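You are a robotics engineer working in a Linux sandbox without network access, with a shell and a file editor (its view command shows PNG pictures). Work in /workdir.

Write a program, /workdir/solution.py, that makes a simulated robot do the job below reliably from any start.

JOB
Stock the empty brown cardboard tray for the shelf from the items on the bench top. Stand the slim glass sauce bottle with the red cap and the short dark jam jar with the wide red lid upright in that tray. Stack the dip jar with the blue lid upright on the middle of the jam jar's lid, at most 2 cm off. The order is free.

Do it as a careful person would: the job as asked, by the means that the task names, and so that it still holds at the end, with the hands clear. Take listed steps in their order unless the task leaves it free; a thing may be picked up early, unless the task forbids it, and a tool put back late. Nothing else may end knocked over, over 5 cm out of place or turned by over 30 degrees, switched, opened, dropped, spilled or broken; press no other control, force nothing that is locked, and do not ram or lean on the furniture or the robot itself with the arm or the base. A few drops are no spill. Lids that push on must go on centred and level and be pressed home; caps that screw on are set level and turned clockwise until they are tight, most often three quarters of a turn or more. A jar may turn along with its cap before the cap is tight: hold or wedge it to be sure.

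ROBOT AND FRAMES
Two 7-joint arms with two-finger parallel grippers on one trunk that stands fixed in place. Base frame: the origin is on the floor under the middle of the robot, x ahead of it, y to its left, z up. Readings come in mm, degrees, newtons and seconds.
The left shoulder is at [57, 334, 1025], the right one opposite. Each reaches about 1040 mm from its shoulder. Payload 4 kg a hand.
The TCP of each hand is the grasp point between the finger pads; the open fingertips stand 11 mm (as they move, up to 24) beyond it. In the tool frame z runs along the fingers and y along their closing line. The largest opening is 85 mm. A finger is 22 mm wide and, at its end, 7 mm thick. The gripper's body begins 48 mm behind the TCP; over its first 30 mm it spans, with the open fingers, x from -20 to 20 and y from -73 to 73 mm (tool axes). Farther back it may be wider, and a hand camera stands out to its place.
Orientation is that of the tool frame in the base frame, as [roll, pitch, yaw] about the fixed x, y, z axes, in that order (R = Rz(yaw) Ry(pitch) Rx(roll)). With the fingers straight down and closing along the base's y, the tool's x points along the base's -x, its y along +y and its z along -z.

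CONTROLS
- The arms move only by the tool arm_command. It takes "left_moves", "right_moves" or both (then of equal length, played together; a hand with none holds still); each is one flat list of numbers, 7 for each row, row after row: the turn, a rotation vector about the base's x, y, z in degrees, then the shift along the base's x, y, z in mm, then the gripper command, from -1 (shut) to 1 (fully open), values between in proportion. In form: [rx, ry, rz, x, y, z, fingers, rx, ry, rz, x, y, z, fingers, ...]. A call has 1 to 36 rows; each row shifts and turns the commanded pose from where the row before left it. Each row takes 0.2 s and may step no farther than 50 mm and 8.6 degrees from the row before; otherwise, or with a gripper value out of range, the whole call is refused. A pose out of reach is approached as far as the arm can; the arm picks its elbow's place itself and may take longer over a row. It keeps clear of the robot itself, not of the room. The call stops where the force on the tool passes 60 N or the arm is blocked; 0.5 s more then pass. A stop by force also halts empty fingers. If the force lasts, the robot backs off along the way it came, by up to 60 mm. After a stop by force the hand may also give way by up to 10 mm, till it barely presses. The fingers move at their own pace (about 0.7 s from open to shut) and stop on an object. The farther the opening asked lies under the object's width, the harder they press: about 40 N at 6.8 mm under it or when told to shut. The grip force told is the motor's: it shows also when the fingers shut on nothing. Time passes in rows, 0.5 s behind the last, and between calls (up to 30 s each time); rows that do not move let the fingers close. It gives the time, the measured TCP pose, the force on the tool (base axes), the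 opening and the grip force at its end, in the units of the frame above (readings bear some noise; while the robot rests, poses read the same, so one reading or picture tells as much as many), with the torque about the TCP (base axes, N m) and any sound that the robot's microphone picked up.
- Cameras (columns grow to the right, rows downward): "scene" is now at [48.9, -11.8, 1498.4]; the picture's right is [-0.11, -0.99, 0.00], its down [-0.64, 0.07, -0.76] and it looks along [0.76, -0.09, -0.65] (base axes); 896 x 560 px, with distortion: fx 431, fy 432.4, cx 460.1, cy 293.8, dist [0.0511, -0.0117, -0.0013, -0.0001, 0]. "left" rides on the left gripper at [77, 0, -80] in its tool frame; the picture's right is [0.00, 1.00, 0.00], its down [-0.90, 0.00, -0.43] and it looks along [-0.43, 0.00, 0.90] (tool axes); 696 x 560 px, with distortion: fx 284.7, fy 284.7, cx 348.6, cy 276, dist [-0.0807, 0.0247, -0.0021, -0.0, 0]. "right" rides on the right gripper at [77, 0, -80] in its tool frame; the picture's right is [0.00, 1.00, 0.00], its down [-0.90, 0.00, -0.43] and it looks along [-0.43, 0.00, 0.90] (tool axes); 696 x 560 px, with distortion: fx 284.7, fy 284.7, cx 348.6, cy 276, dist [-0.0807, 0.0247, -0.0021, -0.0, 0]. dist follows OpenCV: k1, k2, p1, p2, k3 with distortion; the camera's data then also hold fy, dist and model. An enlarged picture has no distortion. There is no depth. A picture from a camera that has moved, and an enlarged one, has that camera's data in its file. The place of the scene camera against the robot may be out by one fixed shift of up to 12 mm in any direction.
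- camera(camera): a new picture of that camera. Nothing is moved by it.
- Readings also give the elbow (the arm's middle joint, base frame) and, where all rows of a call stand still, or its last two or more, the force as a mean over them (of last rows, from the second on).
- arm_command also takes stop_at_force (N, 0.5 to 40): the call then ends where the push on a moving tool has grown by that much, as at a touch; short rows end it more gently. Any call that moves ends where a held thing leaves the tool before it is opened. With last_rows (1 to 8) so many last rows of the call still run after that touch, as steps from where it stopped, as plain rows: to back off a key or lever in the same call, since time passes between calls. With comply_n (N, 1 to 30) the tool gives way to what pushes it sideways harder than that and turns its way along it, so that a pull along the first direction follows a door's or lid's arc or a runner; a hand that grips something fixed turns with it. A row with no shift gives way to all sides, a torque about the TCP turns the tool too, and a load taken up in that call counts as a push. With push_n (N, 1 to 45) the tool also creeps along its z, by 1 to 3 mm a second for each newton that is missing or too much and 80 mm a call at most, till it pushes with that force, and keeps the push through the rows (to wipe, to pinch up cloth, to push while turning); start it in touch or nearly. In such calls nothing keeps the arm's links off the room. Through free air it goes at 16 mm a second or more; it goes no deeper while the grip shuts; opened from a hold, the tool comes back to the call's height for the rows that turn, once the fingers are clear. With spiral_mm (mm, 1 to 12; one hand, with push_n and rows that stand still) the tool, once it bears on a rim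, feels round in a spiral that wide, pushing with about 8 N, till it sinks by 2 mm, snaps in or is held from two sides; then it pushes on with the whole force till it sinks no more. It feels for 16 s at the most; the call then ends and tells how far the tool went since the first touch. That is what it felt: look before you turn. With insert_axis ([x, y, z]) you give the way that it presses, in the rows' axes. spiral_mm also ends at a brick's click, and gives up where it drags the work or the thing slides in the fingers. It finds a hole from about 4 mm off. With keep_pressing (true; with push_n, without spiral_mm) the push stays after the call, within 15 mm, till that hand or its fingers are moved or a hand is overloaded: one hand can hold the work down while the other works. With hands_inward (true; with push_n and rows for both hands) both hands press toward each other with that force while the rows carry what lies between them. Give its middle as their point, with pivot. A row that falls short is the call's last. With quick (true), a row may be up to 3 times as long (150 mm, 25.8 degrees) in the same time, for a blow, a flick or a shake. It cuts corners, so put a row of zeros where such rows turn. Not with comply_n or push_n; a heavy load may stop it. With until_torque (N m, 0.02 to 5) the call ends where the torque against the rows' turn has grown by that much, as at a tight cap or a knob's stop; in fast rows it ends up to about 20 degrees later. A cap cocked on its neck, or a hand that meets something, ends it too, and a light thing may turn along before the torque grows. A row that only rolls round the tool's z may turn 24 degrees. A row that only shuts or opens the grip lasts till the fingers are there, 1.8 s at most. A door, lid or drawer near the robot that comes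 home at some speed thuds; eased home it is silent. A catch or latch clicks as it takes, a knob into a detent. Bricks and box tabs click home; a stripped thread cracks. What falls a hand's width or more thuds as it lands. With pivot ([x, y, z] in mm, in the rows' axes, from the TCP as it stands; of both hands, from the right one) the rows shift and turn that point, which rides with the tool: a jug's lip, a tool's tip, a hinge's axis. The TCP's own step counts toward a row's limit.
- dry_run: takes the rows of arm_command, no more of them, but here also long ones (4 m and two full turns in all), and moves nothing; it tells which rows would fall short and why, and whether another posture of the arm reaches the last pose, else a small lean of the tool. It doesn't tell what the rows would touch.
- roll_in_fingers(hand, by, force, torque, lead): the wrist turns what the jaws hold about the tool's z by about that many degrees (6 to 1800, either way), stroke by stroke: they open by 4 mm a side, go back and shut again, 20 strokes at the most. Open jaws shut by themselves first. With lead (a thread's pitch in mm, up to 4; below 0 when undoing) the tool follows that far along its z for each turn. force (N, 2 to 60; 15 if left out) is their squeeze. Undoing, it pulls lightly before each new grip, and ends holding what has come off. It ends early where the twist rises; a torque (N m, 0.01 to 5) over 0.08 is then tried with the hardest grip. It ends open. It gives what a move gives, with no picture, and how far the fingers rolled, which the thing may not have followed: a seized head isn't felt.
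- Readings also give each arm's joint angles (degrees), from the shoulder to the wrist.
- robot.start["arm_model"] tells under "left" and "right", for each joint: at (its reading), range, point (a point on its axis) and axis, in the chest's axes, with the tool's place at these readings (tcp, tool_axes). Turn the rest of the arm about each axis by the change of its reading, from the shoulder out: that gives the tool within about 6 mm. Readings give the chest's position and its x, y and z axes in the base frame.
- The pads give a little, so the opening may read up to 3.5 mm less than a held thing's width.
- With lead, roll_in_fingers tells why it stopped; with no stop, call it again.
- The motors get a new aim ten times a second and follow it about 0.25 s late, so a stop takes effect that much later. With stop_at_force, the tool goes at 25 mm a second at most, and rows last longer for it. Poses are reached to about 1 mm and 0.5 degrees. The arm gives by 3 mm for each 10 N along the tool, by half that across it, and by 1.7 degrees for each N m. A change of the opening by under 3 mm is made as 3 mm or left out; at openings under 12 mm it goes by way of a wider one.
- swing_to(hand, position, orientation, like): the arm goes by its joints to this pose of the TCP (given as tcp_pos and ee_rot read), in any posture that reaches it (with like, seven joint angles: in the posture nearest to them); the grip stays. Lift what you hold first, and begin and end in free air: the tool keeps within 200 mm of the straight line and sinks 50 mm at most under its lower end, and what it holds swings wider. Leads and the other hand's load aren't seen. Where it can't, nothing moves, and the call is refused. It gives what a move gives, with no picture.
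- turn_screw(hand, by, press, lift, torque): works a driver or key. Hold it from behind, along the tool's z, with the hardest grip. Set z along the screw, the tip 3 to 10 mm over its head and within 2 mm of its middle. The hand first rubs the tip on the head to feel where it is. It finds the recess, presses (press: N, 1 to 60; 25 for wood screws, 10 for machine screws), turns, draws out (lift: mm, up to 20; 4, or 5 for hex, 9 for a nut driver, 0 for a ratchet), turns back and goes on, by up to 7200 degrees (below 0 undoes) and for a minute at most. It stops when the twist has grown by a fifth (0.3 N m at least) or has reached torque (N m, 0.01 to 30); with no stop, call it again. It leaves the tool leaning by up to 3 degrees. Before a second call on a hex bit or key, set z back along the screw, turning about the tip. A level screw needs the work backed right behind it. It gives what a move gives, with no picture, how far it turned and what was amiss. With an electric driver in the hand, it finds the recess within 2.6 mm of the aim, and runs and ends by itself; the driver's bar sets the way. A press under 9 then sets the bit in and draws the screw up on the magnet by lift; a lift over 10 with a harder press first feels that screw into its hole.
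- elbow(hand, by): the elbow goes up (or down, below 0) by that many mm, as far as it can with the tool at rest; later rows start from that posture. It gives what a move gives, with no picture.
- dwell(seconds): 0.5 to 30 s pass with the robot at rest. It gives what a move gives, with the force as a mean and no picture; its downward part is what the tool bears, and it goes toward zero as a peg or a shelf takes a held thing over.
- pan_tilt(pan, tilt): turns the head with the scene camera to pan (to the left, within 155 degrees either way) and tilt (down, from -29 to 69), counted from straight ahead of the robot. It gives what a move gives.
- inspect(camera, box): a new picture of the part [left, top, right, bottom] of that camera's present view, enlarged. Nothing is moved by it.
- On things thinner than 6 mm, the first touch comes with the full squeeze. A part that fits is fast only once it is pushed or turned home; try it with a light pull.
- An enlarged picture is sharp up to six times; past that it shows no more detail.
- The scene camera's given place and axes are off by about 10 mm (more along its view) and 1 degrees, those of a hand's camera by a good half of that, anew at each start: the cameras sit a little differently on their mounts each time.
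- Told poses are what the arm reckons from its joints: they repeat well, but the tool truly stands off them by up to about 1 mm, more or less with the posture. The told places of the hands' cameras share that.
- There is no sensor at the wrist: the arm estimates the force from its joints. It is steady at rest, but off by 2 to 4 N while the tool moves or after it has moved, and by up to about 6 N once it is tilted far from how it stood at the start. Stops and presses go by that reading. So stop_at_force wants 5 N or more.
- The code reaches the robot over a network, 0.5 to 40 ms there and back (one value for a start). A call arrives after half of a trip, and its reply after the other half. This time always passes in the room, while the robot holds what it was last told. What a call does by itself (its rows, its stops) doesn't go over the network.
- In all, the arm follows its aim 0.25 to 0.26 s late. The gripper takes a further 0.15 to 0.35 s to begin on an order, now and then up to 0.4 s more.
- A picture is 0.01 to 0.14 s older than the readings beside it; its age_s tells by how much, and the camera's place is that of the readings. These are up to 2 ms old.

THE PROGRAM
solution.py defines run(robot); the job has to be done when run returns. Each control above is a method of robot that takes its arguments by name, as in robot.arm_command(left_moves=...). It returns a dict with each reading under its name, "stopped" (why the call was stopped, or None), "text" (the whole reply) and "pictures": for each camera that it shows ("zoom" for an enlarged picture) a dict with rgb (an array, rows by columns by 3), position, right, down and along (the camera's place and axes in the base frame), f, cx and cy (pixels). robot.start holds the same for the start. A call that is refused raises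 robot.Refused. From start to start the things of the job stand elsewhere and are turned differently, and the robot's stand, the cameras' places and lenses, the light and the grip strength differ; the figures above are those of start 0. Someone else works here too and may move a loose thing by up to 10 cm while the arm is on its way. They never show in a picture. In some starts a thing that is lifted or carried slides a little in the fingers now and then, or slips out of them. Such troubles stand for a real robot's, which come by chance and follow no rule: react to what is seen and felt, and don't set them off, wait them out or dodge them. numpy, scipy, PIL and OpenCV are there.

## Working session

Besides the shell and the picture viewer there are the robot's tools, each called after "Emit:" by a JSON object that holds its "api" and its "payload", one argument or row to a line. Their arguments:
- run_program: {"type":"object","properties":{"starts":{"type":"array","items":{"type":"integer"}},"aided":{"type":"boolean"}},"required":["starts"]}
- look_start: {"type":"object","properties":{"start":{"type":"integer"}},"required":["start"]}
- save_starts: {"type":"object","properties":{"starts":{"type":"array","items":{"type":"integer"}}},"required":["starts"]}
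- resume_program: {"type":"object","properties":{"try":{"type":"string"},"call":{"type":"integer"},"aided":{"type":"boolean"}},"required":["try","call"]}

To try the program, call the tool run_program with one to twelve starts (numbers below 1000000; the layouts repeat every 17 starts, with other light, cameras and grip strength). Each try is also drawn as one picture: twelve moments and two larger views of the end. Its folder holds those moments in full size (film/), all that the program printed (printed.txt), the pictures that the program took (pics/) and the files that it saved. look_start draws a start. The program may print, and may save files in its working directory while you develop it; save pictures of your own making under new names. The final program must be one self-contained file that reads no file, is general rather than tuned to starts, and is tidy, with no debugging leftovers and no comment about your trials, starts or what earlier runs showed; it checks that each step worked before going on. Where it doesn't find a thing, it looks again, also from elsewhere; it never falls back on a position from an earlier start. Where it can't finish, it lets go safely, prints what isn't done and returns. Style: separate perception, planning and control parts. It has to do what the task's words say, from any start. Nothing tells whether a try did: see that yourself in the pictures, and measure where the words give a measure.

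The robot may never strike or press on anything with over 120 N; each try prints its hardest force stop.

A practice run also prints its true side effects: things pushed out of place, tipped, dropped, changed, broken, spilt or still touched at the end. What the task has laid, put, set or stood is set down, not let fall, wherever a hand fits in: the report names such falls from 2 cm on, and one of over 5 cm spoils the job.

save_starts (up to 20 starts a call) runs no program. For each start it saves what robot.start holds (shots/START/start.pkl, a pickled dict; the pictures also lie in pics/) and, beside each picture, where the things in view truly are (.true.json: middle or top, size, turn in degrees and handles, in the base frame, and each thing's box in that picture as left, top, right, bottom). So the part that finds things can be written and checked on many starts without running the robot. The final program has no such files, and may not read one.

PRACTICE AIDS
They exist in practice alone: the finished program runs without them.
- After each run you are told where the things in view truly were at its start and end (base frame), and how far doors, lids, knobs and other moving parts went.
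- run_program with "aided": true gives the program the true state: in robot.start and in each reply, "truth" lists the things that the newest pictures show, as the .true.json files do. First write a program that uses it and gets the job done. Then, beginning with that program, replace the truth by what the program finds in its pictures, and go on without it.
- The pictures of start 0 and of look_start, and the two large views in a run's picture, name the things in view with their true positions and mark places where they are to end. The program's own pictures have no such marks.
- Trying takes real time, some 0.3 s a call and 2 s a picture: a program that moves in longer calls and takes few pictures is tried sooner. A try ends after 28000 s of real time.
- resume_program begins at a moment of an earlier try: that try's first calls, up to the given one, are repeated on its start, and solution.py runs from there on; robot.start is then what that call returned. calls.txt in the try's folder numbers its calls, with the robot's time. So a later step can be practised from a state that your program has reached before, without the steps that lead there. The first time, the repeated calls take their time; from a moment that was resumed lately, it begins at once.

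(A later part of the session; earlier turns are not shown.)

```bash
cd /workdir; cat dev/p5.py dev/dbg.py dev/build.sh
```

```text
# ---------------------------------------------------------------- the job

MAX_TRANSFERS = 18
HOVER_GAP = 40.0
STACK_TOLERANCE = 12.0


class Transfer:
    """One product taken up from where it stands and set down on its place, with a look at each stage."""

    def __init__(self, eyes, arms, product):
        self.eyes, self.bench, self.arms, self.product = eyes, eyes.bench, arms, product
        self.origin = self.bench.items[product].foot
        self.arm = None
        self.hold = None
        self.first_hold = self.first_fit = self.last_fit = None

    def run(self, choose_spot):
        self.approach(choose_spot)
        self.take()
        try:
            self.deliver(choose_spot)
        except Setback:
            self.give_up()
            raise

    def locate(self):
        """Look round and return the product, which the hand's own camera has to see."""
        sightings = self.eyes.update(self.eyes.look_round()).get(self.product, [])
        if not any(s.view.camera == self.arm.hand and s.match > 0.6 for s in sightings):
            raise Setback(f"the {self.product.name} isn't under the hand")
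        return self.bench.items[self.product]

    def plan(self, choose_spot, hands):
        return plan_grasp(self.bench, self.product, choose_spot(self.bench, self.product, self.origin), hands)

    def calibrate_hand(self):
        """Roll the hand over the product, so that its camera's mount shows in the pictures."""
        arm, hand = self.arm, self.arm.hand
        views = [self.eyes.look(hand)]
        self.eyes.update(views)
        lid = self.bench.items[self.product].lid
        z = 90 + max(item.top[2] for item in self.bench.items.values() if gap(item.lid, lid) < 250)
        pose = Pose(np.array([lid[0], lid[1], z]), arm.pose.rotation)
        arm.move(pose.at_height(max(z, TRAVEL_Z)), pose)
        for roll in (-60, 60, 0):
            arm.move(pose.rolled(roll))
            views.append(self.eyes.look(hand))
        if not self.eyes.calibrate(views, self.product):
            raise Setback(f"the {hand} camera's pictures of the {self.product.name} don't agree")
        self.eyes.calibrated.add(hand)

    def approach(self, choose_spot):
        """Bring the open fingers down on both sides of the product."""
        hand, grasp = self.plan(choose_spot, self.arms)
        self.arm = arm = self.arms[hand]
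        arm.move(grasp.at_height(TRAVEL_Z))
        if hand not in self.eyes.calibrated:
            self.calibrate_hand()
        for _ in range(6):
            item = self.locate()
            hover_z = item.top[2] + HOVER_GAP
            shift = (item.lid - arm.pose.position) * [1, 1, 0]
            blocked = clearance(grasp, columns(self.bench.others(*around(self.product, item.foot)))) < 3
            if arm.pose.position[2] > hover_z + 10 or np.linalg.norm(shift) > 15 or blocked:
                _, grasp = self.plan(choose_spot, [hand])
                if not arm.is_at(grasp.at_height(arm.pose.position[2]), 15):
                    arm.rise()
                    arm.move(grasp.at_height(TRAVEL_Z))
                arm.move(grasp.at_height(hover_z), step=30)
                continue
            grasp = Pose(item.top - UP * self.product.grip_depth, grasp.rotation)
            if np.linalg.norm(shift) > 2.5:
                arm.move(grasp.at_height(hover_z))
                continue
            arm.feel(grasp, step=5, force=9)
            if arm.is_at(grasp, 4) and gap(self.locate().lid, arm.pose.position) < 5:
                return
            arm.move(arm.pose.at_height(hover_z), step=20)
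        raise Setback(f"the fingers didn't get round the {self.product.name}")

    def take(self):
        arm, product = self.arm, self.product
        item = self.bench.items.pop(product)
        self.origin = item.foot
        arm.set_fingers(SHUT)
        hinge = arm.pose.rotation.apply([0.0, 1.0, 0.0])
        item = Item(product, item.lid + hinge * (hinge @ (arm.pose.position - item.lid)), UP)
        fitted, match = fit_held(self.eyes.look(arm.hand), item, hinge)
        if abs(arm.width - product.grip_width) > 4.5 or match < 0.5:
            raise Setback(f"the fingers shut to {arm.width:.0f} mm, not on the {product.name}")
        self.hold = self.first_hold = item.seen_from(arm.pose)
        self.first_fit = self.last_fit = fitted.seen_from(arm.pose)

    def check_hold(self, view):
        """See that the product is still in the fingers, and how far it has slid or turned there."""
        pose = self.arm.pose
        fitted, match = fit_held(view, self.last_fit.carried_to(pose), pose.rotation.apply([0.0, 1.0, 0.0]))
        if self.arm.width < self.product.grip_width - 12 or match < 0.35:
            self.hold = None
            raise Slipped(f"the {self.product.name} slipped out of the fingers")
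        self.last_fit = fitted.seen_from(pose)
        turn, _ = Rotation.align_vectors(self.last_fit.axis, self.first_fit.axis)
        axis = turn.apply(self.first_hold.axis) if np.degrees(turn.magnitude()) > 2.5 else self.first_hold.axis
        self.hold = Item(self.product, self.first_hold.lid + (self.last_fit.lid - self.first_fit.lid) * [1, 0, 1], axis)

    def look_round(self):
        views = self.eyes.look_round()
        self.check_hold(next(view for view in views if view.camera == self.arm.hand))
        self.eyes.update(views, self.hold.carried_to(self.arm.pose))

    def deliver(self, choose_spot):
        """Carry the product in short legs, looking after each, and set it down."""
        arm, spot, misses = self.arm, None, 0
        for _ in range(16):
            wanted = choose_spot(self.bench, self.product, self.origin)
            if spot is None or np.linalg.norm(wanted - spot) > (2 if wanted[2] > TRAY_RIM_Z else 12):
                spot = wanted
            release = plan_release(self.bench, arm.hand, self.hold, spot)
            height = arm.pose.position[2] - release.position[2]
            if height > 10 and arm.is_at(release.shifted(UP * height), 4):
                if self.set_down(release, spot):
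                    return
                misses += 1
                if misses == 3:
                    break
                arm.move(arm.pose.at_height(release.position[2] + height), step=20)
            else:
                route = plan_route(self.bench, arm.hand, self.hold, arm.pose, release)
                leg = route[:1] if route[0].position[2] > arm.pose.position[2] + 30 else route[:7]
                arm.move(*leg, step=28)
            self.look_round()
        raise Setback(f"the {self.product.name} couldn't be set down on its place")

    def set_down(self, release, spot):
        """Lower until the touch; let go only where the product then stands upright on the spot."""
        arm = self.arm
        touched = (arm.feel(release.shifted(UP * 14), step=5, force=8)
                   or arm.feel(release.shifted(UP * -9), step=2, force=6))
        self.check_hold(self.eyes.look(arm.hand))
        item = self.hold.carried_to(arm.pose)
        if not touched or abs(item.foot[2] - spot[2]) > 6 or gap(item.foot, spot) > 9 or item.tilt > 5:
            return False
        arm.set_fingers(OPEN)
        self.hold = None
        self.bench.items[self.product] = Item.standing(self.product, item.foot, spot[2], doubt=3.0)
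        arm.move(arm.pose.at_height(item.top[2] + HOVER_GAP + 10), step=20)
        self.eyes.update([self.eyes.look(arm.hand)])
        return True

    def give_up(self):
        """Put what is still held back on the bench, or at least down on what is under it."""
        try:
            if self.hold:
                self.look_round()
                self.deliver(bench_spot)
        except Setback:
            if self.hold:
                drop = self.hold.carried_to(self.arm.pose).foot[2] - BENCH_Z
                self.arm.feel(self.arm.pose.shifted(UP * -(drop + 5)), step=4, force=8)


class Job:
    """Looks at the bench, does the next transfer that is still wanted, and looks again."""

    def __init__(self, robot):
        self.robot = robot
        self.eyes = Eyes(robot)
        self.bench = self.eyes.bench
        self.arms = {hand: Arm(robot, hand) for hand in SIDES}
        self.set_by_hand = set()
        self.seen = {}

    def withdraw(self):
        for arm in self.arms.values():
            if arm.fingers != OPEN or arm.width < 82:
                arm.set_fingers(OPEN)
            arm.rest()

    def missing(self):
        covered = {JAM} if self.stacked() else set()
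        return [product for product in PRODUCTS if product not in self.seen and product not in covered]

    def survey(self):
        """Look from the rest poses, and from elsewhere for whatever doesn't show."""
        self.withdraw()
        views = self.eyes.look_round()
        self.seen = self.eyes.update(views)
        if self.eyes.calibrate(views) and self.eyes.calibrated:
            self.eyes.calibrated.add("scene")
        for hand, arm in self.arms.items():
            for pose in lookout_poses(hand):
                if self.missing() or self.bench.tray is None:
                    arm.move(pose)
                    self.seen.update(self.eyes.update(self.eyes.look_round()))
            arm.rest()
        for product in self.missing():
            self.bench.items.pop(product, None)
        if self.bench.tray and self.bench.edge_x is None:
            self.bench.edge_x = find_edge(views) or self.bench.tray.centre[0] - TRAY_HALF[1]

    def stacked(self):
        """Whether the dip jar is seen on top of the jam jar."""
        items = self.bench.items
        return (DIP in self.seen and JAM in items and items[DIP].foot[2] > TRAY_RIM_Z
                and gap(items[DIP].lid, items[JAM].lid) < 2 * JAM.lid_radius)

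    def stack_offset(self):
        """How far the dip jar is off the jam jar's middle, by views that show both where there are any."""
        offsets = [dip.item.lid - jam.item.lid for dip in self.seen[DIP] for jam in self.seen.get(JAM, [])
                   if dip.view is jam.view]
        offsets.append(self.bench.items[DIP].lid - self.bench.items[JAM].lid)
        return gap(np.median(offsets, axis=0), UP)

    def done(self, product):
        if product not in self.set_by_hand or product not in self.bench.items:
            return False
        if product is DIP:
            return self.done(JAM) and self.stacked() and self.stack_offset() < STACK_TOLERANCE
        return in_tray(self.bench, self.bench.items[product])

    def next_steps(self):
        """The transfers that could come next, best first, as a product and how to choose its spot."""
        if self.bench.tray is None:
            return []
        wanted = [product for product in PRODUCTS if product in self.bench.items and not self.done(product)]
        steps = []
        for product in wanted:
            if product is JAM and self.stacked():
                steps.append((DIP, bench_spot))
            elif product is not DIP or self.done(JAM):
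                steps.append((product, goal_spot))
        return steps

    def run(self):
        self.robot.pan_tilt(pan=0, tilt=48)
        failures = dict.fromkeys(PRODUCTS, 0)
        for _ in range(MAX_TRANSFERS):
            try:
                self.survey()
                steps = self.next_steps()
                if not steps:
                    return
                product, choose_spot = min(steps, key=lambda step: failures[step[0]] // 2)
                self.set_by_hand.discard(product)
                failures[product] += 1
                Transfer(self.eyes, self.arms, product).run(choose_spot)
                failures[product] -= 1
                self.set_by_hand.add(product)
            except Setback as setback:
                print(f"Looking again: {setback}.")
        self.survey()

    def report(self):
        wanted = {BOTTLE: "upright in the tray", JAM: "upright in the tray", DIP: "stacked on the jam jar in the tray"}
        undone = [f"the {product.name} is not {wanted[product]}" for product in PRODUCTS if not self.done(product)]
        if undone:
            print("Not done: " + "; ".join(undone) + ".")
        else:
            print(f"Done: bottle and jam jar stand in the tray, the dip jar {self.stack_offset():.0f} mm off the lid's middle.")


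def run(robot):
    job = Job(robot)
    try:
        job.run()
    except Setback as setback:
        print(f"Stopping: {setback}.")
    job.report()


# ======== development hooks
import pickle as _pk, traceback as _tb, time as _time
_clean_run = run
def _log(*a):
    with open('log.txt','a') as f: print(*a,file=f)
_TN={'red chilli sauce bottle':'B','small jam jar':'J','mint dip jar':'D','delivery tray':'T'}
class _Spy:
    def __init__(s,robot): s._r=robot; s.T={}; s.t=0; s.note(robot.start)
    def note(s,r):
        for t in r.get('truth',[]):
            if t['name'] in _TN: s.T[_TN[t['name']]]=t
    def tr(s): return ' '.join(f"{k}{[int(v) for v in t.get('centre',t.get('top'))]}{'/'+str(t['tilt']) if t.get('tilt') else ''}" for k,t in sorted(s.T.items()))
    def __getattr__(s,n):
        a=getattr(s._r,n)
        if n in('start','Refused'): return a
        def call(**k):
            r=a(**k); s.note(r); s.t=r.get('time',s.t)
            if n in('arm_command','swing_to'):
                h=k.get('hand') or ('left' if 'left_moves' in k else 'right')
                who=[f.name for f in _tb.extract_stack() if f.filename==__file__ or 'solution' in f.filename][-4:-1]
                ex=[l[:110] for l in r['text'].split('\n') if not l.startswith(('time','left_','right_','chest','head','left joints','right joints','stopped in'))]
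                _log(f"{s.t:6.1f} {'.'.join(who):28s} {h[0]} {np.round(r[h+'_tcp_pos']).astype(int).tolist()} w{r[h+'_gripper_width']} g{r[h+'_grip_force']:.0f} F{r[h+'_ft_force'][2]}",('STOP '+r['stopped'][:100]) if r['stopped'] else '',ex or '',s.tr())
            return r
        return call
def _fmt(it): return f"{it.product.name[:3]}{np.round(it.lid,1).tolist()}" + (f"/{it.tilt:.0f}" if it.tilt>.5 else '')
_up=Eyes.update
def _update(s,views,held=None):
    t=_time.time(); seen=_up(s,views,held); tr=s.bench.tray
    _log('       see',' '.join(_fmt(s.bench.items[p])+''.join(f"{g.view.camera[0]}{int(g.match*9.9)}" for g in seen.get(p,[])) for p in PRODUCTS if p in s.bench.items),tr and (np.round(tr.centre[:2]).tolist(),round(float(tr.heading))),f'{_time.time()-t:.1f}s')
    return seen
Eyes.update=_update
_ch=Transfer.check_hold
def _check(s,v):
    _ch(s,v); it=s.hold.carried_to(s.arm.pose)
    raw=np.degrees(Rotation.align_vectors(s.last_fit.axis,s.first_fit.axis)[0].as_rotvec()[1])
    _log('       hold',s.product.name,'slid',np.round(s.arm.pose.rotation.apply(s.hold.lid-s.first_hold.lid),1).tolist(),f'turn {raw:.1f} foot',np.round(it.foot,1).tolist())
Transfer.check_hold=_check
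_ca=Eyes.calibrate
def _cal(s,views,product=None):
    ok=_ca(s,views,product); _log('       cal',ok,{k[0]:np.round(v,1).tolist() for k,v in s.mounts.items()}); return ok
Eyes.calibrate=_cal
_si=Setback.__init__
def _sinit(s,*a): _log('SETBACK',*a); Exception.__init__(s,*a)
Setback.__init__=_sinit
def run(robot):
    _clean_run(_Spy(robot))
#!/bin/bash
cd /workdir/dev; cat p1.py p2.py p3.py p4.py p5.py > clean.py
if [ "$1" = clean ]; then cp clean.py ../solution.py; else cat clean.py dbg.py $1 > ../solution.py; fi
python3 -c "import runpy; runpy.run_path('/workdir/solution.py')" && wc -l clean.py
```

Emit:
{"api": "run_program", "payload": {
  "starts": [2006,2007,2008,2009,2010,2011,2012,2013,2014,2015,2016,2017]
}}

```text
start 2006: the program ran to its end; ended at 129 s after 141 calls; force stops 0; side effects: none; picture: runs/007_start2006/film.png
truly, at the start (base frame, mm): red chilli sauce bottle middle [553.0, -138.0, 857.0], turned 137.0 degrees; delivery tray top [602.0, 68.0, 764.0], turned -85.0 degrees; small jam jar middle [654.0, 337.0, 809.0], turned 147.0 degrees; mint dip jar middle [713.0, -261.0, 810.0], turned 117.0 degrees; small jam lid middle [654.0, 337.0, 855.0], turned 147.0 degrees; red chilli sauce cap middle [553.0, -138.0, 948.0], turned 137.0 degrees; mint dip lid middle [713.0, -261.0, 854.0], turned 117.0 degrees; cardboard delivery tray middle [602.0, 68.0, 782.0], turned -85.0 degrees
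truly, at the end (base frame, mm): red chilli sauce bottle middle [653.0, -18.0, 861.0], turned 151.0 degrees; delivery tray top [602.0, 68.0, 764.0], turned -85.0 degrees; small jam jar middle [583.0, 123.0, 813.0], turned 125.0 degrees; mint dip jar middle [583.0, 123.0, 915.0], turned 152.0 degrees; small jam lid middle [583.0, 123.0, 859.0], turned 125.0 degrees; mint dip lid middle [583.0, 123.0, 960.0], turned 152.0 degrees; red chilli sauce cap middle [653.0, -18.0, 952.0], turned 151.0 degrees
truly, parts that move: relish carton front flap turns from 0 (shut) to 150 (open) degrees: -0 at the start, -0 to -0 on the way, -0 at the end; clear key slides from 0 (shut) to 3 (open) mm: -0 at the start, -0 to -0 on the way, -0 at the end; power switch slides from 0 (shut) to 10 (open) mm: 10 at the start, 10 to 10 on the way, 10 at the end; print key slides from 0 (shut) to 3 (open) mm: -0 at the start, -0 to -0 on the way, -0 at the end; left stock cupboard door turns from 0 (shut) to 108 (open) degrees: 0 at the start, 0 to 0 on the way, 0 at the end; spray bottle trigger turns from 0 (shut) to 20 (open) degrees: -0 at the start, -0 to -0 on the way, -0 at the end; relish carton right flap turns from 0 (shut) to 150 (open) degrees: -0 at the start, -0 to -0 on the way, -0 at the end
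Done: bottle and jam jar stand in the tray, the dip jar 1 mm off the lid's middle.

start 2007: the program ran to its end; ended at 118 s after 137 calls; force stops 0; side effects: none; picture: runs/007_start2007/film.png
truly, at the start (base frame, mm): red chilli sauce bottle middle [769.0, -216.0, 857.0], turned -73.0 degrees; delivery tray top [709.0, 64.0, 764.0], turned -89.0 degrees; small jam jar middle [683.0, 387.0, 809.0], turned -162.0 degrees; mint dip jar middle [629.0, -320.0, 810.0], turned 105.0 degrees; small jam lid middle [683.0, 387.0, 855.0], turned -162.0 degrees; mint dip lid middle [629.0, -320.0, 854.0], turned 105.0 degrees; red chilli sauce cap middle [769.0, -216.0, 948.0], turned -73.0 degrees; cardboard delivery tray middle [709.0, 64.0, 782.0], turned -89.0 degrees
truly, at the end (base frame, mm): red chilli sauce bottle middle [762.0, -28.0, 861.0], turned -58.0 degrees; delivery tray top [709.0, 64.0, 764.0], turned -89.0 degrees; small jam jar middle [699.0, 107.0, 813.0], turned 174.0 degrees; mint dip jar middle [699.0, 109.0, 915.0], turned 138.0 degrees; small jam lid middle [699.0, 107.0, 859.0], turned 174.0 degrees; mint dip lid middle [699.0, 109.0, 960.0], turned 138.0 degrees
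truly, parts that move: relish carton front flap turns from 0 (shut) to 150 (open) degrees: -0 at the start, -0 to -0 on the way, -0 at the end; spray bottle trigger turns from 0 (shut) to 20 (open) degrees: -0 at the start, -0 to -0 on the way, -0 at the end; relish carton right flap turns from 0 (shut) to 150 (open) degrees: -0 at the start, -0 to -0 on the way, -0 at the end; power switch slides from 0 (shut) to 10 (open) mm: 10 at the start, 10 to 10 on the way, 10 at the end; clear key slides from 0 (shut) to 3 (open) mm: -0 at the start, -0 to -0 on the way, -0 at the end; print key slides from 0 (shut) to 3 (open) mm: -0 at the start, -0 to -0 on the way, -0 at the end; left stock cupboard door turns from 0 (shut) to 108 (open) degrees: 0 at the start, 0 to 0 on the way, 0 at the end; right stock cupboard door turns from 0 (shut) to 108 (open) degrees: 0 at the start, 0 to 0 on the way, 0 at the end
Done: bottle and jam jar stand in the tray, the dip jar 2 mm off the lid's middle.

start 2008: the program ran to its end; ended at 128 s after 153 calls; force stops 0; side effects: none; picture: runs/007_start2008/film.png
truly, at the start (base frame, mm): red chilli sauce bottle middle [706.0, -438.0, 857.0], turned 64.0 degrees; delivery tray top [659.0, 111.0, 764.0], turned 0.0 degrees; small jam jar middle [705.0, 325.0, 809.0], turned -15.0 degrees; mint dip jar middle [590.0, -270.0, 810.0], turned -33.0 degrees; small jam lid middle [705.0, 325.0, 855.0], turned -15.0 degrees; mint dip lid middle [590.0, -270.0, 854.0], turned -33.0 degrees; red chilli sauce cap middle [706.0, -438.0, 948.0], turned 64.0 degrees
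truly, at the end (base frame, mm): red chilli sauce bottle middle [767.0, 78.0, 861.0], turned 103.0 degrees; delivery tray top [659.0, 111.0, 764.0], turned 0.0 degrees; small jam jar middle [628.0, 134.0, 813.0], turned -33.0 degrees; mint dip jar middle [629.0, 134.0, 915.0], turned -1.0 degrees; small jam lid middle [628.0, 134.0, 859.0], turned -33.0 degrees; mint dip lid middle [629.0, 134.0, 960.0], turned -1.0 degrees; red chilli sauce cap middle [767.0, 78.0, 952.0], turned 103.0 degrees
truly, parts that move: spray bottle trigger turns from 0 (shut) to 20 (open) degrees: -0 at the start, -0 to -0 on the way, -0 at the end; relish carton front flap turns from 0 (shut) to 150 (open) degrees: -0 at the start, -0 to -0 on the way, -0 at the end; clear key slides from 0 (shut) to 3 (open) mm: -0 at the start, -0 to -0 on the way, -0 at the end; power switch slides from 0 (shut) to 10 (open) mm: 10 at the start, 10 to 10 on the way, 10 at the end; print key slides from 0 (shut) to 3 (open) mm: -0 at the start, -0 to -0 on the way, -0 at the end; left stock cupboard door turns from 0 (shut) to 108 (open) degrees: 0 at the start, 0 to 0 on the way, 0 at the end; right stock cupboard door turns from 0 (shut) to 108 (open) degrees: 0 at the start, 0 to 0 on the way, 0 at the end
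Done: bottle and jam jar stand in the tray, the dip jar 1 mm off the lid's middle.

start 2009: the program ran to its end; ended at 127 s after 137 calls; force stops 0; side effects: none; picture: runs/007_start2009/film.png
truly, at the start (base frame, mm): red chilli sauce bottle middle [644.0, -180.0, 857.0], turned -133.0 degrees; delivery tray top [617.0, 86.0, 764.0], turned -81.0 degrees; small jam jar middle [682.0, 328.0, 809.0], turned 75.0 degrees; mint dip jar middle [659.0, -284.0, 810.0], turned -96.0 degrees; small jam lid middle [682.0, 328.0, 855.0], turned 75.0 degrees; cardboard delivery tray middle [617.0, 86.0, 782.0], turned -81.0 degrees
truly, at the end (base frame, mm): red chilli sauce bottle middle [676.0, 5.0, 861.0], turned -120.0 degrees; delivery tray top [617.0, 86.0, 764.0], turned -81.0 degrees; small jam jar middle [588.0, 127.0, 813.0], turned 54.0 degrees; mint dip jar middle [588.0, 126.0, 915.0], turned -60.0 degrees; small jam lid middle [588.0, 127.0, 859.0], turned 54.0 degrees; mint dip lid middle [588.0, 126.0, 960.0], turned -60.0 degrees
truly, parts that move: relish carton front flap turns from 0 (shut) to 150 (open) degrees: -0 at the start, -0 to -0 on the way, -0 at the end; clear key slides from 0 (shut) to 3 (open) mm: -0 at the start, -0 to -0 on the way, -0 at the end; print key slides from 0 (shut) to 3 (open) mm: -0 at the start, -0 to -0 on the way, -0 at the end; power switch slides from 0 (shut) to 10 (open) mm: 10 at the start, 10 to 10 on the way, 10 at the end; left stock cupboard door turns from 0 (shut) to 108 (open) degrees: 0 at the start, 0 to 0 on the way, 0 at the end; spray bottle trigger turns from 0 (shut) to 20 (open) degrees: -0 at the start, -0 to -0 on the way, -0 at the end; right stock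 cupboard door turns from 0 (shut) to 108 (open) degrees: 0 at the start, 0 to 0 on the way, 0 at the end
Done: bottle and jam jar stand in the tray, the dip jar 1 mm off the lid's middle.

start 2010: the program ran to its end; ended at 133 s after 141 calls; force stops 0; side effects: none; picture: runs/007_start2010/film.png
truly, at the start (base frame, mm): red chilli sauce bottle middle [737.0, -319.0, 857.0], turned 44.0 degrees; delivery tray top [666.0, -39.0, 764.0], turned -86.0 degrees; small jam jar middle [623.0, 329.0, 809.0], turned -169.0 degrees; mint dip jar middle [635.0, -385.0, 810.0], turned -91.0 degrees; small jam lid middle [623.0, 329.0, 855.0], turned -169.0 degrees; cardboard delivery tray middle [666.0, -39.0, 782.0], turned -86.0 degrees
truly, at the end (base frame, mm): red chilli sauce bottle middle [720.0, -134.0, 861.0], turned 60.0 degrees; delivery tray top [666.0, -39.0, 764.0], turned -86.0 degrees; small jam jar middle [657.0, 1.0, 813.0], turned 163.0 degrees; mint dip jar middle [656.0, 1.0, 915.0], turned -56.0 degrees; small jam lid middle [657.0, 1.0, 859.0], turned 163.0 degrees; red chilli sauce cap middle [720.0, -134.0, 952.0], turned 60.0 degrees
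truly, parts that move: relish carton front flap turns from 0 (shut) to 150 (open) degrees: -0 at the start, -0 to -0 on the way, -0 at the end; spray bottle trigger turns from 0 (shut) to 20 (open) degrees: -0 at the start, -0 to -0 on the way, -0 at the end; left stock cupboard door turns from 0 (shut) to 108 (open) degrees: 0 at the start, 0 to 0 on the way, 0 at the end; right stock cupboard door turns from 0 (shut) to 108 (open) degrees: 0 at the start, 0 to 0 on the way, 0 at the end
Done: bottle and jam jar stand in the tray, the dip jar 1 mm off the lid's middle.

start 2011: the program ran to its end; ended at 131 s after 141 calls; force stops 0; side effects: none; picture: runs/007_start2011/film.png
truly, at the start (base frame, mm): red chilli sauce bottle middle [767.0, -257.0, 857.0], turned -149.0 degrees; delivery tray top [620.0, -17.0, 764.0], turned -84.0 degrees; small jam jar middle [705.0, 344.0, 809.0], turned -110.0 degrees; mint dip jar middle [635.0, -371.0, 810.0], turned 31.0 degrees; small jam lid middle [705.0, 344.0, 855.0], turned -110.0 degrees; mint dip lid middle [635.0, -371.0, 854.0], turned 31.0 degrees
truly, at the end (base frame, mm): red chilli sauce bottle middle [674.0, -108.0, 861.0], turned -135.0 degrees; delivery tray top [620.0, -17.0, 764.0], turned -84.0 degrees; small jam jar middle [610.0, 25.0, 813.0], turned -141.0 degrees; mint dip jar middle [611.0, 26.0, 915.0], turned 71.0 degrees; small jam lid middle [610.0, 25.0, 859.0], turned -141.0 degrees; red chilli sauce cap middle [674.0, -108.0, 952.0], turned -135.0 degrees; mint dip lid middle [611.0, 26.0, 960.0], turned 71.0 degrees; microfibre cloth middle [829.0, -399.0, 773.0], its own corners [[839.0, -330.0, 763.0], [908.0, -426.0, 774.0], [835.0, -513.0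, 778.0], [715.0, -352.0, 763.0]], 56% lying open
truly, parts that move: relish carton front flap turns from 0 (shut) to 150 (open) degrees: -0 at the start, -0 to -0 on the way, -0 at the end; spray bottle trigger turns from 0 (shut) to 20 (open) degrees: -0 at the start, -0 to -0 on the way, -0 at the end; relish carton right flap turns from 0 (shut) to 150 (open) degrees: -0 at the start, -0 to -0 on the way, -0 at the end; clear key slides from 0 (shut) to 3 (open) mm: -0 at the start, -0 to -0 on the way, -0 at the end; print key slides from 0 (shut) to 3 (open) mm: -0 at the start, -0 to -0 on the way, -0 at the end; power switch slides from 0 (shut) to 10 (open) mm: 10 at the start, 10 to 10 on the way, 10 at the end; check scale tare button slides from 0 (shut) to 2 (open) mm: -0 at the start, -0 to -0 on the way, -0 at the end; left stock cupboard door turns from 0 (shut) to 108 (open) degrees: 0 at the start, 0 to 0 on the way, 0 at the end
Done: bottle and jam jar stand in the tray, the dip jar 1 mm off the lid's middle.

start 2012: the program ran to its end; ended at 126 s after 137 calls; force stops 0; side effects: none; picture: runs/007_start2012/film.png
truly, at the start (base frame, mm): red chilli sauce bottle middle [585.0, -401.0, 857.0], turned 88.0 degrees; delivery tray top [604.0, -31.0, 764.0], turned 1.0 degrees; small jam jar middle [661.0, 156.0, 809.0], turned 148.0 degrees; mint dip jar middle [532.0, -283.0, 810.0], turned 9.0 degrees; small jam lid middle [661.0, 156.0, 855.0], turned 148.0 degrees; mint dip lid middle [532.0, -283.0, 854.0], turned 9.0 degrees; red chilli sauce cap middle [585.0, -401.0, 948.0], turned 88.0 degrees; cardboard delivery tray middle [604.0, -31.0, 782.0], turned 1.0 degrees
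truly, at the end (base frame, mm): red chilli sauce bottle middle [701.0, -75.0, 861.0], turned 117.0 degrees; delivery tray top [604.0, -31.0, 764.0], turned 1.0 degrees; small jam jar middle [582.0, 2.0, 813.0], turned 133.0 degrees; mint dip jar middle [583.0, 2.0, 915.0], turned 29.0 degrees; small jam lid middle [582.0, 2.0, 859.0], turned 133.0 degrees; red chilli sauce cap middle [701.0, -75.0, 952.0], turned 117.0 degrees; mint dip lid middle [583.0, 2.0, 960.0], turned 29.0 degrees; microfibre cloth middle [829.0, -399.0, 773.0], its own corners [[839.0, -330.0, 763.0], [908.0, -427.0, 774.0], [835.0, -513.0, 778.0], [715.0, -352.0, 763.0]], 56% lying open
truly, parts that move: relish carton front flap turns from 0 (shut) to 150 (open) degrees: -0 at the start, -0 to -0 on the way, -0 at the end; left stock cupboard door turns from 0 (shut) to 108 (open) degrees: 0 at the start, 0 to 0 on the way, 0 at the end; right stock cupboard door turns from 0 (shut) to 108 (open) degrees: 0 at the start, 0 to 0 on the way, 0 at the end
Done: bottle and jam jar stand in the tray, the dip jar 1 mm off the lid's middle.

start 2013: the program ran to its end; ended at 104 s after 118 calls; force stops 0; side effects: jam s tipped; picture: runs/007_start2013/film.png
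truly, at the start (base frame, mm): red chilli sauce bottle middle [665.0, -438.0, 857.0], turned 147.0 degrees; delivery tray top [750.0, 0.0, 764.0], turned -90.0 degrees; small jam jar middle [801.0, 236.0, 809.0], turned 178.0 degrees; mint dip jar middle [758.0, -460.0, 810.0], turned -91.0 degrees; small jam lid middle [801.0, 236.0, 855.0], turned 178.0 degrees; red chilli sauce cap middle [665.0, -438.0, 948.0], turned 147.0 degrees
truly, at the end (base frame, mm): red chilli sauce bottle middle [797.0, -89.0, 861.0], turned 176.0 degrees; delivery tray top [750.0, 0.0, 764.0], turned -90.0 degrees; small jam jar middle [1036.0, 451.0, 795.0], turned 28.0 degrees; mint dip jar middle [758.0, -460.0, 810.0], turned -91.0 degrees; small jam lid middle [1013.0, 492.0, 796.0], turned 28.0 degrees; mint dip lid middle [758.0, -460.0, 854.0], turned -91.0 degrees
truly, parts that move: relish carton front flap turns from 0 (shut) to 150 (open) degrees: -0 at the start, -0 to -0 on the way, -0 at the end; clear key slides from 0 (shut) to 3 (open) mm: -0 at the start, -0 to -0 on the way, -0 at the end; print key slides from 0 (shut) to 3 (open) mm: -0 at the start, -0 to -0 on the way, -0 at the end; power switch slides from 0 (shut) to 10 (open) mm: 10 at the start, 10 to 10 on the way, 10 at the end; check scale tare button slides from 0 (shut) to 2 (open) mm: -0 at the start, -0 to -0 on the way, -0 at the end
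Looking again: the left arm stopped short: stopped in row 1 (left hand): the held thing left the tool; the commanded pose is now the measured one.
Not done: the jam jar is not upright in the tray; the dip jar is not stacked on the jam jar in the tray.

start 2014: the program ran to its end; ended at 121 s after 137 calls; force stops 0; side effects: none; picture: runs/007_start2014/film.png
truly, at the start (base frame, mm): red chilli sauce bottle middle [652.0, -248.0, 857.0], turned 105.0 degrees; delivery tray top [697.0, -45.0, 764.0], turned -100.0 degrees; small jam jar middle [703.0, 173.0, 809.0], turned 92.0 degrees; mint dip jar middle [690.0, -455.0, 810.0], turned -98.0 degrees; small jam lid middle [703.0, 173.0, 855.0], turned 92.0 degrees; red chilli sauce cap middle [652.0, -248.0, 948.0], turned 105.0 degrees
truly, at the end (base frame, mm): red chilli sauce bottle middle [728.0, -141.0, 861.0], turned 113.0 degrees; delivery tray top [697.0, -45.0, 764.0], turned -100.0 degrees; small jam jar middle [691.0, 0.0, 813.0], turned 77.0 degrees; mint dip jar middle [689.0, -1.0, 915.0], turned -59.0 degrees; small jam lid middle [691.0, 0.0, 859.0], turned 77.0 degrees; red chilli sauce cap middle [728.0, -141.0, 952.0], turned 113.0 degrees
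truly, parts that move: left stock cupboard door turns from 0 (shut) to 108 (open) degrees: 0 at the start, 0 to 0 on the way, 0 at the end; right stock cupboard door turns from 0 (shut) to 108 (open) degrees: 0 at the start, 0 to 0 on the way, 0 at the end
Done: bottle and jam jar stand in the tray, the dip jar 3 mm off the lid's middle.

start 2015: the program ran to its end; ended at 131 s after 149 calls; force stops 0; side effects: none; picture: runs/007_start2015/film.png
truly, at the start (base frame, mm): red chilli sauce bottle middle [578.0, -374.0, 857.0], turned -71.0 degrees; delivery tray top [700.0, 0.0, 764.0], turned -90.0 degrees; small jam jar middle [738.0, 212.0, 809.0], turned 97.0 degrees; mint dip jar middle [611.0, -457.0, 810.0], turned 179.0 degrees; small jam lid middle [738.0, 212.0, 855.0], turned 97.0 degrees; red chilli sauce cap middle [578.0, -374.0, 948.0], turned -71.0 degrees; mint dip lid middle [611.0, -457.0, 854.0], turned 179.0 degrees; cardboard delivery tray middle [700.0, 0.0, 782.0], turned -90.0 degrees
truly, at the end (base frame, mm): red chilli sauce bottle middle [750.0, -91.0, 861.0], turned -47.0 degrees; delivery tray top [700.0, 0.0, 764.0], turned -90.0 degrees; small jam jar middle [670.0, 41.0, 813.0], turned 82.0 degrees; mint dip jar middle [675.0, 38.0, 915.0], turned -137.0 degrees; small jam lid middle [670.0, 41.0, 859.0], turned 82.0 degrees; red chilli sauce cap middle [750.0, -91.0, 952.0], turned -47.0 degrees; mint dip lid middle [675.0, 38.0, 960.0], turned -137.0 degrees
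truly, parts that move: relish carton front flap turns from 0 (shut) to 150 (open) degrees: -0 at the start, -0 to -0 on the way, -0 at the end; clear key slides from 0 (shut) to 3 (open) mm: -0 at the start, -0 to -0 on the way, -0 at the end; power switch slides from 0 (shut) to 10 (open) mm: 10 at the start, 10 to 10 on the way, 10 at the end; left stock cupboard door turns from 0 (shut) to 108 (open) degrees: 0 at the start, 0 to 0 on the way, 0 at the end; print key slides from 0 (shut) to 3 (open) mm: -0 at the start, -0 to -0 on the way, -0 at the end; check scale tare button slides from 0 (shut) to 2 (open) mm: -0 at the start, -0 to -0 on the way, -0 at the end; right stock cupboard door turns from 0 (shut) to 108 (open) degrees: 0 at the start, 0 to 0 on the way, 0 at the end
Done: bottle and jam jar stand in the tray, the dip jar 3 mm off the lid's middle.

start 2016: the program ran to its end; ended at 134 s after 145 calls; force stops 0; side effects: none; picture: runs/007_start2016/film.png
truly, at the start (base frame, mm): red chilli sauce bottle middle [664.0, -401.0, 857.0], turned -157.0 degrees; delivery tray top [750.0, 50.0, 764.0], turned -90.0 degrees; small jam jar middle [766.0, 267.0, 809.0], turned 114.0 degrees; mint dip jar middle [749.0, -327.0, 810.0], turned -8.0 degrees; small jam lid middle [766.0, 267.0, 855.0], turned 114.0 degrees; red chilli sauce cap middle [664.0, -401.0, 948.0], turned -157.0 degrees
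truly, at the end (base frame, mm): red chilli sauce bottle middle [796.0, -39.0, 861.0], turned -129.0 degrees; delivery tray top [750.0, 50.0, 764.0], turned -90.0 degrees; small jam jar middle [735.0, 97.0, 813.0], turned 100.0 degrees; mint dip jar middle [728.0, 92.0, 915.0], turned 24.0 degrees; small jam lid middle [735.0, 97.0, 859.0], turned 100.0 degrees; mint dip lid middle [728.0, 92.0, 960.0], turned 24.0 degrees
truly, parts that move: relish carton front flap turns from 0 (shut) to 150 (open) degrees: -0 at the start, -0 to -0 on the way, -0 at the end; clear key slides from 0 (shut) to 3 (open) mm: -0 at the start, -0 to -0 on the way, -0 at the end; power switch slides from 0 (shut) to 10 (open) mm: 10 at the start, 10 to 10 on the way, 10 at the end; print key slides from 0 (shut) to 3 (open) mm: -0 at the start, -0 to -0 on the way, -0 at the end; left stock cupboard door turns from 0 (shut) to 108 (open) degrees: 0 at the start, 0 to 0 on the way, 0 at the end; spray bottle trigger turns from 0 (shut) to 20 (open) degrees: -0 at the start, -0 to -0 on the way, -0 at the end; right stock cupboard door turns from 0 (shut) to 108 (open) degrees: 0 at the start, 0 to 0 on the way, 0 at the end
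Done: bottle and jam jar stand in the tray, the dip jar 10 mm off the lid's middle.

start 2017: the program ran to its end; ended at 128 s after 156 calls; force stops 0; side effects: none; picture: runs/007_start2017/film.png
truly, at the start (base frame, mm): red chilli sauce bottle middle [839.0, -276.0, 857.0], turned 146.0 degrees; delivery tray top [613.0, 40.0, 764.0], turned 93.0 degrees; small jam jar middle [713.0, 253.0, 809.0], turned 11.0 degrees; mint dip jar middle [648.0, -350.0, 810.0], turned 14.0 degrees; small jam lid middle [713.0, 253.0, 855.0], turned 11.0 degrees; mint dip lid middle [648.0, -350.0, 854.0], turned 14.0 degrees; cardboard delivery tray middle [613.0, 40.0, 782.0], turned 93.0 degrees
truly, at the end (base frame, mm): red chilli sauce bottle middle [683.0, -36.0, 861.0], turned 167.0 degrees; delivery tray top [613.0, 40.0, 764.0], turned 93.0 degrees; small jam jar middle [594.0, 78.0, 813.0], turned -8.0 degrees; mint dip jar middle [593.0, 79.0, 915.0], turned 54.0 degrees; small jam lid middle [594.0, 78.0, 859.0], turned -8.0 degrees; mint dip lid middle [593.0, 79.0, 960.0], turned 54.0 degrees; red chilli sauce cap middle [683.0, -36.0, 952.0], turned 167.0 degrees
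truly, parts that move: relish carton front flap turns from 0 (shut) to 150 (open) degrees: -0 at the start, -0 to -0 on the way, -0 at the end; spray bottle trigger turns from 0 (shut) to 20 (open) degrees: -0 at the start, -0 to -0 on the way, -0 at the end; relish carton back flap turns from 0 (shut) to 150 (open) degrees: -0 at the start, -0 to -0 on the way, -0 at the end; relish carton right flap turns from 0 (shut) to 150 (open) degrees: -0 at the start, -0 to -0 on the way, -0 at the end; clear key slides from 0 (shut) to 3 (open) mm: -0 at the start, -0 to -0 on the way, -0 at the end; print key slides from 0 (shut) to 3 (open) mm: -0 at the start, -0 to -0 on the way, -0 at the end; power switch slides from 0 (shut) to 10 (open) mm: 10 at the start, 10 to 10 on the way, 10 at the end; check scale tare button slides from 0 (shut) to 2 (open) mm: -0 at the start, -0 to -0 on the way, -0 at the end
Done: bottle and jam jar stand in the tray, the dip jar 2 mm off the lid's middle.
```

View /workdir/runs/007_start2013/film.png

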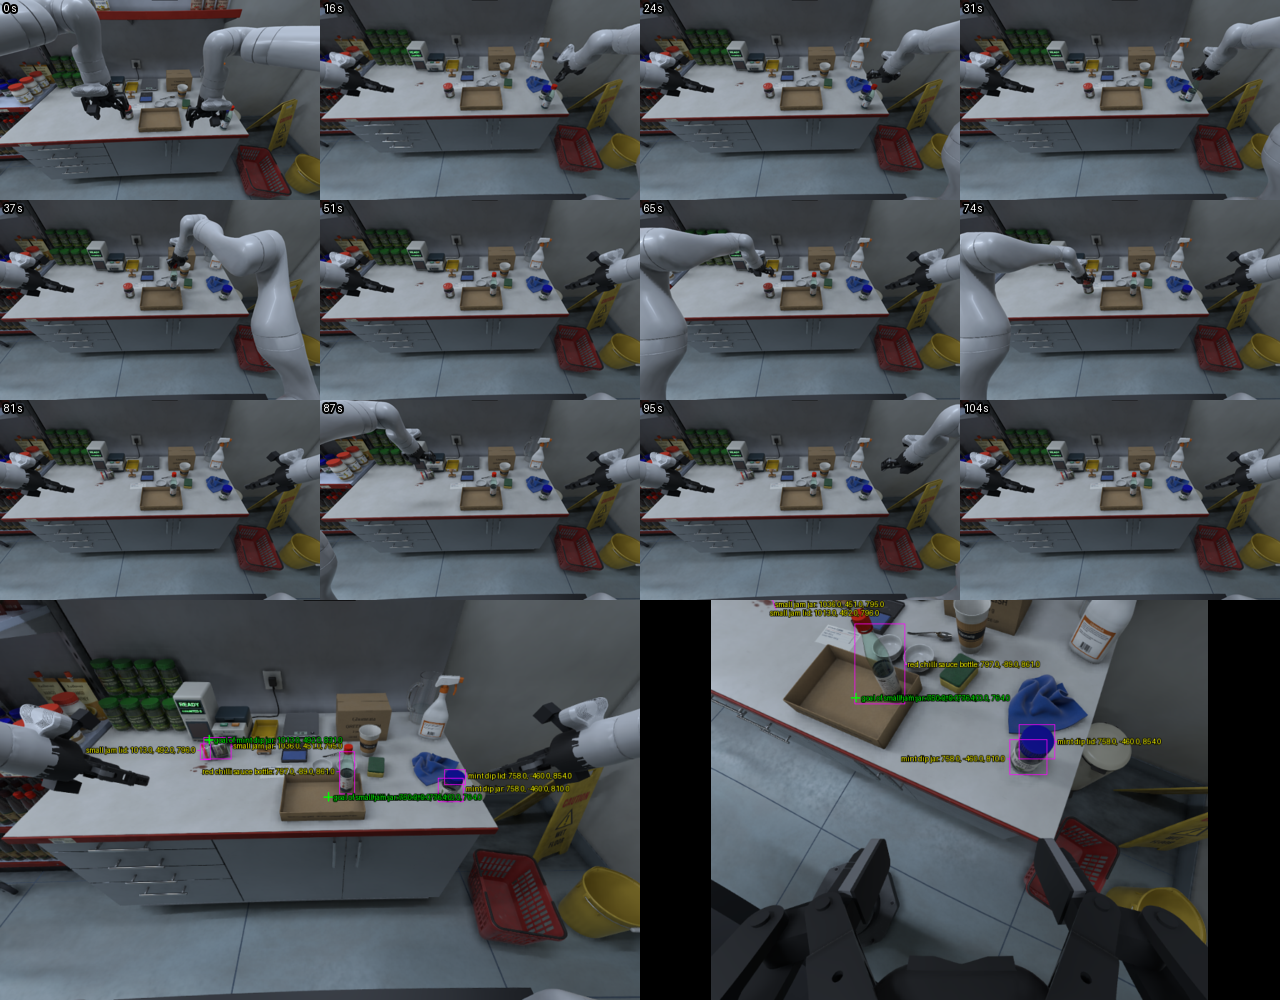

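```bash
cd /workdir/runs; sed -n '45,200p' 007_start2013/log.txt | cut -c1-220; ls 007_start2013 007_start2013/pics | head -120 | tr '\n' ' '; grep -c SETBACK 007*/log.txt
```

```text
  62.7 calibrate_hand.move.play     l [803, 240, 951] w85.3 g0 F-1.3   
  65.0 calibrate_hand.move.play     l [803, 238, 951] w85.3 g0 F-1.3   
       cal True {'s': [11.2, 5.1, 0.5, 0.4, 0.7, 1.1], 'l': [7.1, 4.7, 15.5, -0.0, 0.1, 0.1], 'r': [-0.3, 1.7, -1.4, 0.2, -0.3, 0.1]}
       see sau[796.1, -88.9, 951.5]r7s9 jam[800.0, 237.0, 855.0]l9s9r9 dip[757.8, -458.6, 854.0]s9r9 ([752.0, 1.0], 90) 0.4s
  66.7 approach.move.play           l [800, 236, 902] w85.3 g0 F0.0   
       see sau[796.1, -88.9, 951.5]r7s9 jam[799.7, 237.3, 855.0]r9l9s9 dip[757.8, -458.6, 854.0]s9r9 ([752.0, 1.0], 90) 0.6s
  70.7 approach.feel.play           l [799, 238, 830] w85.3 g0 F0.6   
       see sau[796.1, -88.9, 951.5]r7s9 jam[799.3, 237.1, 855.0]r5l7 dip[757.8, -458.6, 854.0]s9r9 ([752.0, 1.0], 90) 0.4s
  72.8 take.set_fingers.play        l [799, 238, 830] w70.5 g38 F2.6   
  74.0 deliver.move.play            l [799, 238, 900] w70.5 g0 F-2.4   
       hold jam jar slid [-0.1, 0.1, -41.2] turn -4.1 foot [792.1, 238.5, 788.6]
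       see sau[796.1, -88.9, 951.5]r7s9 dip[757.8, -458.6, 854.0]s9r9 ([752.0, 1.0], 90) 0.3s
  75.2 deliver.move.play            l [799, 238, 905] w19.7 g1 F-2.5 STOP stopped in row 1 (left hand): the held thing left the tool; the commanded pose is now the measured o  
SETBACK the left arm stopped short: stopped in row 1 (left hand): the held thing left the tool; the commanded pose is now the measured one
SETBACK the jam jar slipped out of the fingers
  77.2 withdraw.set_fingers.play    l [799, 238, 906] w85.3 g0 F-1.1   
  78.7 rest.rise.play               l [799, 238, 1039] w85.3 g0 F-2.2   
  81.0 withdraw.rest.play           l [509, 420, 1090] w85.3 g0 F-1.8   
       see sau[796.1, -88.9, 951.5]r7s9 dip[757.8, -458.6, 854.0]s9r9 ([751.0, 0.0], 90) 0.4s
       cal True {'s': [13.4, 7.3, 0.9, 0.5, 0.6, 1.0], 'l': [7.0, 4.8, 15.4, 0.0, 0.2, 0.1], 'r': [-0.4, 1.7, -1.9, 0.2, -0.3, 0.1]}
  83.8 survey.move.play             l [621, 460, 1090] w85.3 g0 F-2.3   
       see sau[796.1, -88.9, 951.5]r7s9 dip[757.8, -458.6, 854.0]s9r9 ([752.0, 0.0], 90) 0.5s
  86.6 survey.move.play             l [719, 300, 1091] w85.3 g0 F-2.3   
       see sau[796.1, -88.9, 951.5]r7s9 dip[757.8, -458.6, 854.0]s9r9 ([750.0, -0.0], 90) 0.3s
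  89.3 survey.move.play             l [621, 120, 1090] w85.3 g0 F-1.9   
       see sau[796.1, -88.9, 951.5]r7l9s9 dip[757.8, -458.6, 854.0]s9r9 ([750.0, 1.0], 90) 0.5s
  92.9 survey.rest.play             l [510, 419, 1089] w85.3 g0 F-2.1   
  95.3 survey.move.play             r [619, -460, 1091] w85.3 g0 F-0.1   
       see sau[796.1, -88.9, 951.5]s9 dip[758.0, -460.0, 854.0]s9r9 ([750.0, -1.0], 90) 0.4s
  98.2 survey.move.play             r [720, -301, 1090] w85.3 g0 F1.5   
       see sau[796.1, -88.9, 951.5]s9r9 dip[757.5, -460.6, 854.0]s9r9 ([750.0, -2.0], 90) 0.4s
 100.3 survey.move.play             r [620, -120, 1090] w85.3 g0 F0.7   
       see sau[796.1, -88.9, 951.5]r9 dip[757.5, -460.6, 854.0]r8s9 ([750.0, -1.0], 90) 0.4s
 103.7 survey.rest.play             r [510, -419, 1090] w85.3 g0 F-0.2   
007_start2013: calls.txt film film.png log.txt pics printed.txt solution.py  007_start2013/pics: 000_left.json 000_left.png 000_right.json 000_right.png 000_scene.json 000_scene.png 005_scene.json 005_scene.png 006_left.json 006_left.png 007_right.json 007_right.png 009_right.json 009_right.png 013_right.json 013_right.png 015_right.json 015_right.png 018_right.json 018_right.png 019_scene.json 019_scene.png 020_left.json 020_left.png 021_right.json 021_right.png 024_scene.json 024_scene.png 025_left.json 025_left.png 026_right.json 026_right.png 028_scene.json 028_scene.png 029_left.json 029_left.png 030_right.json 030_right.png 032_right.json 032_right.png 034_scene.json 034_scene.png 035_left.json 035_left.png 036_right.json 036_right.png 038_scene.json 038_scene.png 039_left.json 039_left.png 040_right.json 040_right.png 042_scene.json 042_scene.png 043_left.json 043_left.png 044_right.json 044_right.png 046_scene.json 046_scene.png 047_left.json 047_left.png 048_right.json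 048_right.png 052_right.json 052_right.png 055_right.json 055_right.png 059_scene.json 059_scene.png 060_left.json 060_left.png 061_right.json 061_right.png 063_left.json 063_left.png 067_left.json 067_left.png 070_left.json 070_left.png 072_left.json 072_left.png 073_scene.json 073_scene.png 074_left.json 074_left.png 075_right.json 075_right.png 077_scene.json 077_scene.png 078_left.json 078_left.png 079_right.json 079_right.png 081_scene.json 081_scene.png 082_left.json 082_left.png 083_right.json 083_right.png 085_left.json 085_left.png 087_scene.json 087_scene.png 088_left.json 088_left.png 089_right.json 089_right.png 091_scene.json 091_scene.png 007_start2006/log.txt:0
007_start2007/log.txt:0
007_start2008/log.txt:0
007_start2009/log.txt:0
007_start2010/log.txt:0
007_start2011/log.txt:0
007_start2012/log.txt:0
007_start2013/log.txt:2
007_start2014/log.txt:0
007_start2015/log.txt:0
007_start2016/log.txt:0
007_start2017/log.txt:0
```

```bash
cd /workdir/runs/007_start2013; sed -n '83,100p' calls.txt | cut -c1-200; cat pics/088_left.json | tr -d '\n ' ; echo; python3 -c "
from PIL import Image
ims=[Image.open(f'pics/{n}.png') for n in ['085_left','088_left','092_left']]
sc=[Image.open(f'pics/{n}.png').crop((250,120,600,330)).resize((700,420)) for n in ['081_scene','087_scene','091_scene']]
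W=Image.new('RGB',(2100,980))
for i,im in enumerate(ims): W.paste(im,(700*i,0))
for i,im in enumerate(sc): W.paste(im,(700*i,560))
W.resize((1575,735)).save('/tmp/a.png')"
```

```text
83 75.2 s arm_command
84 75.2 s camera
85 75.2 s camera
86 75.2 s camera
87 77.2 s arm_command
88 78.7 s arm_command
89 81.0 s arm_command
90 81.0 s camera
91 81.0 s camera
92 81.0 s camera
93 83.8 s arm_command
94 83.8 s camera
95 83.8 s camera
96 83.9 s camera
97 86.6 s arm_command
98 86.6 s camera
99 86.6 s camera
100 86.6 s camera
{"position":[825.1,235.3,1007.3],"right":[-0.1348,-0.9909,-0.0026],"down":[-0.9878,0.1346,-0.0784],"along":[0.0781,-0.008,-0.9969],"f":284.7,"cx":348.6,"cy":276.0,"fy":284.7,"dist":[-0.0807,0.0247,-0.0021,-0.0,0],"model":"radial","age_s":0.027}
```

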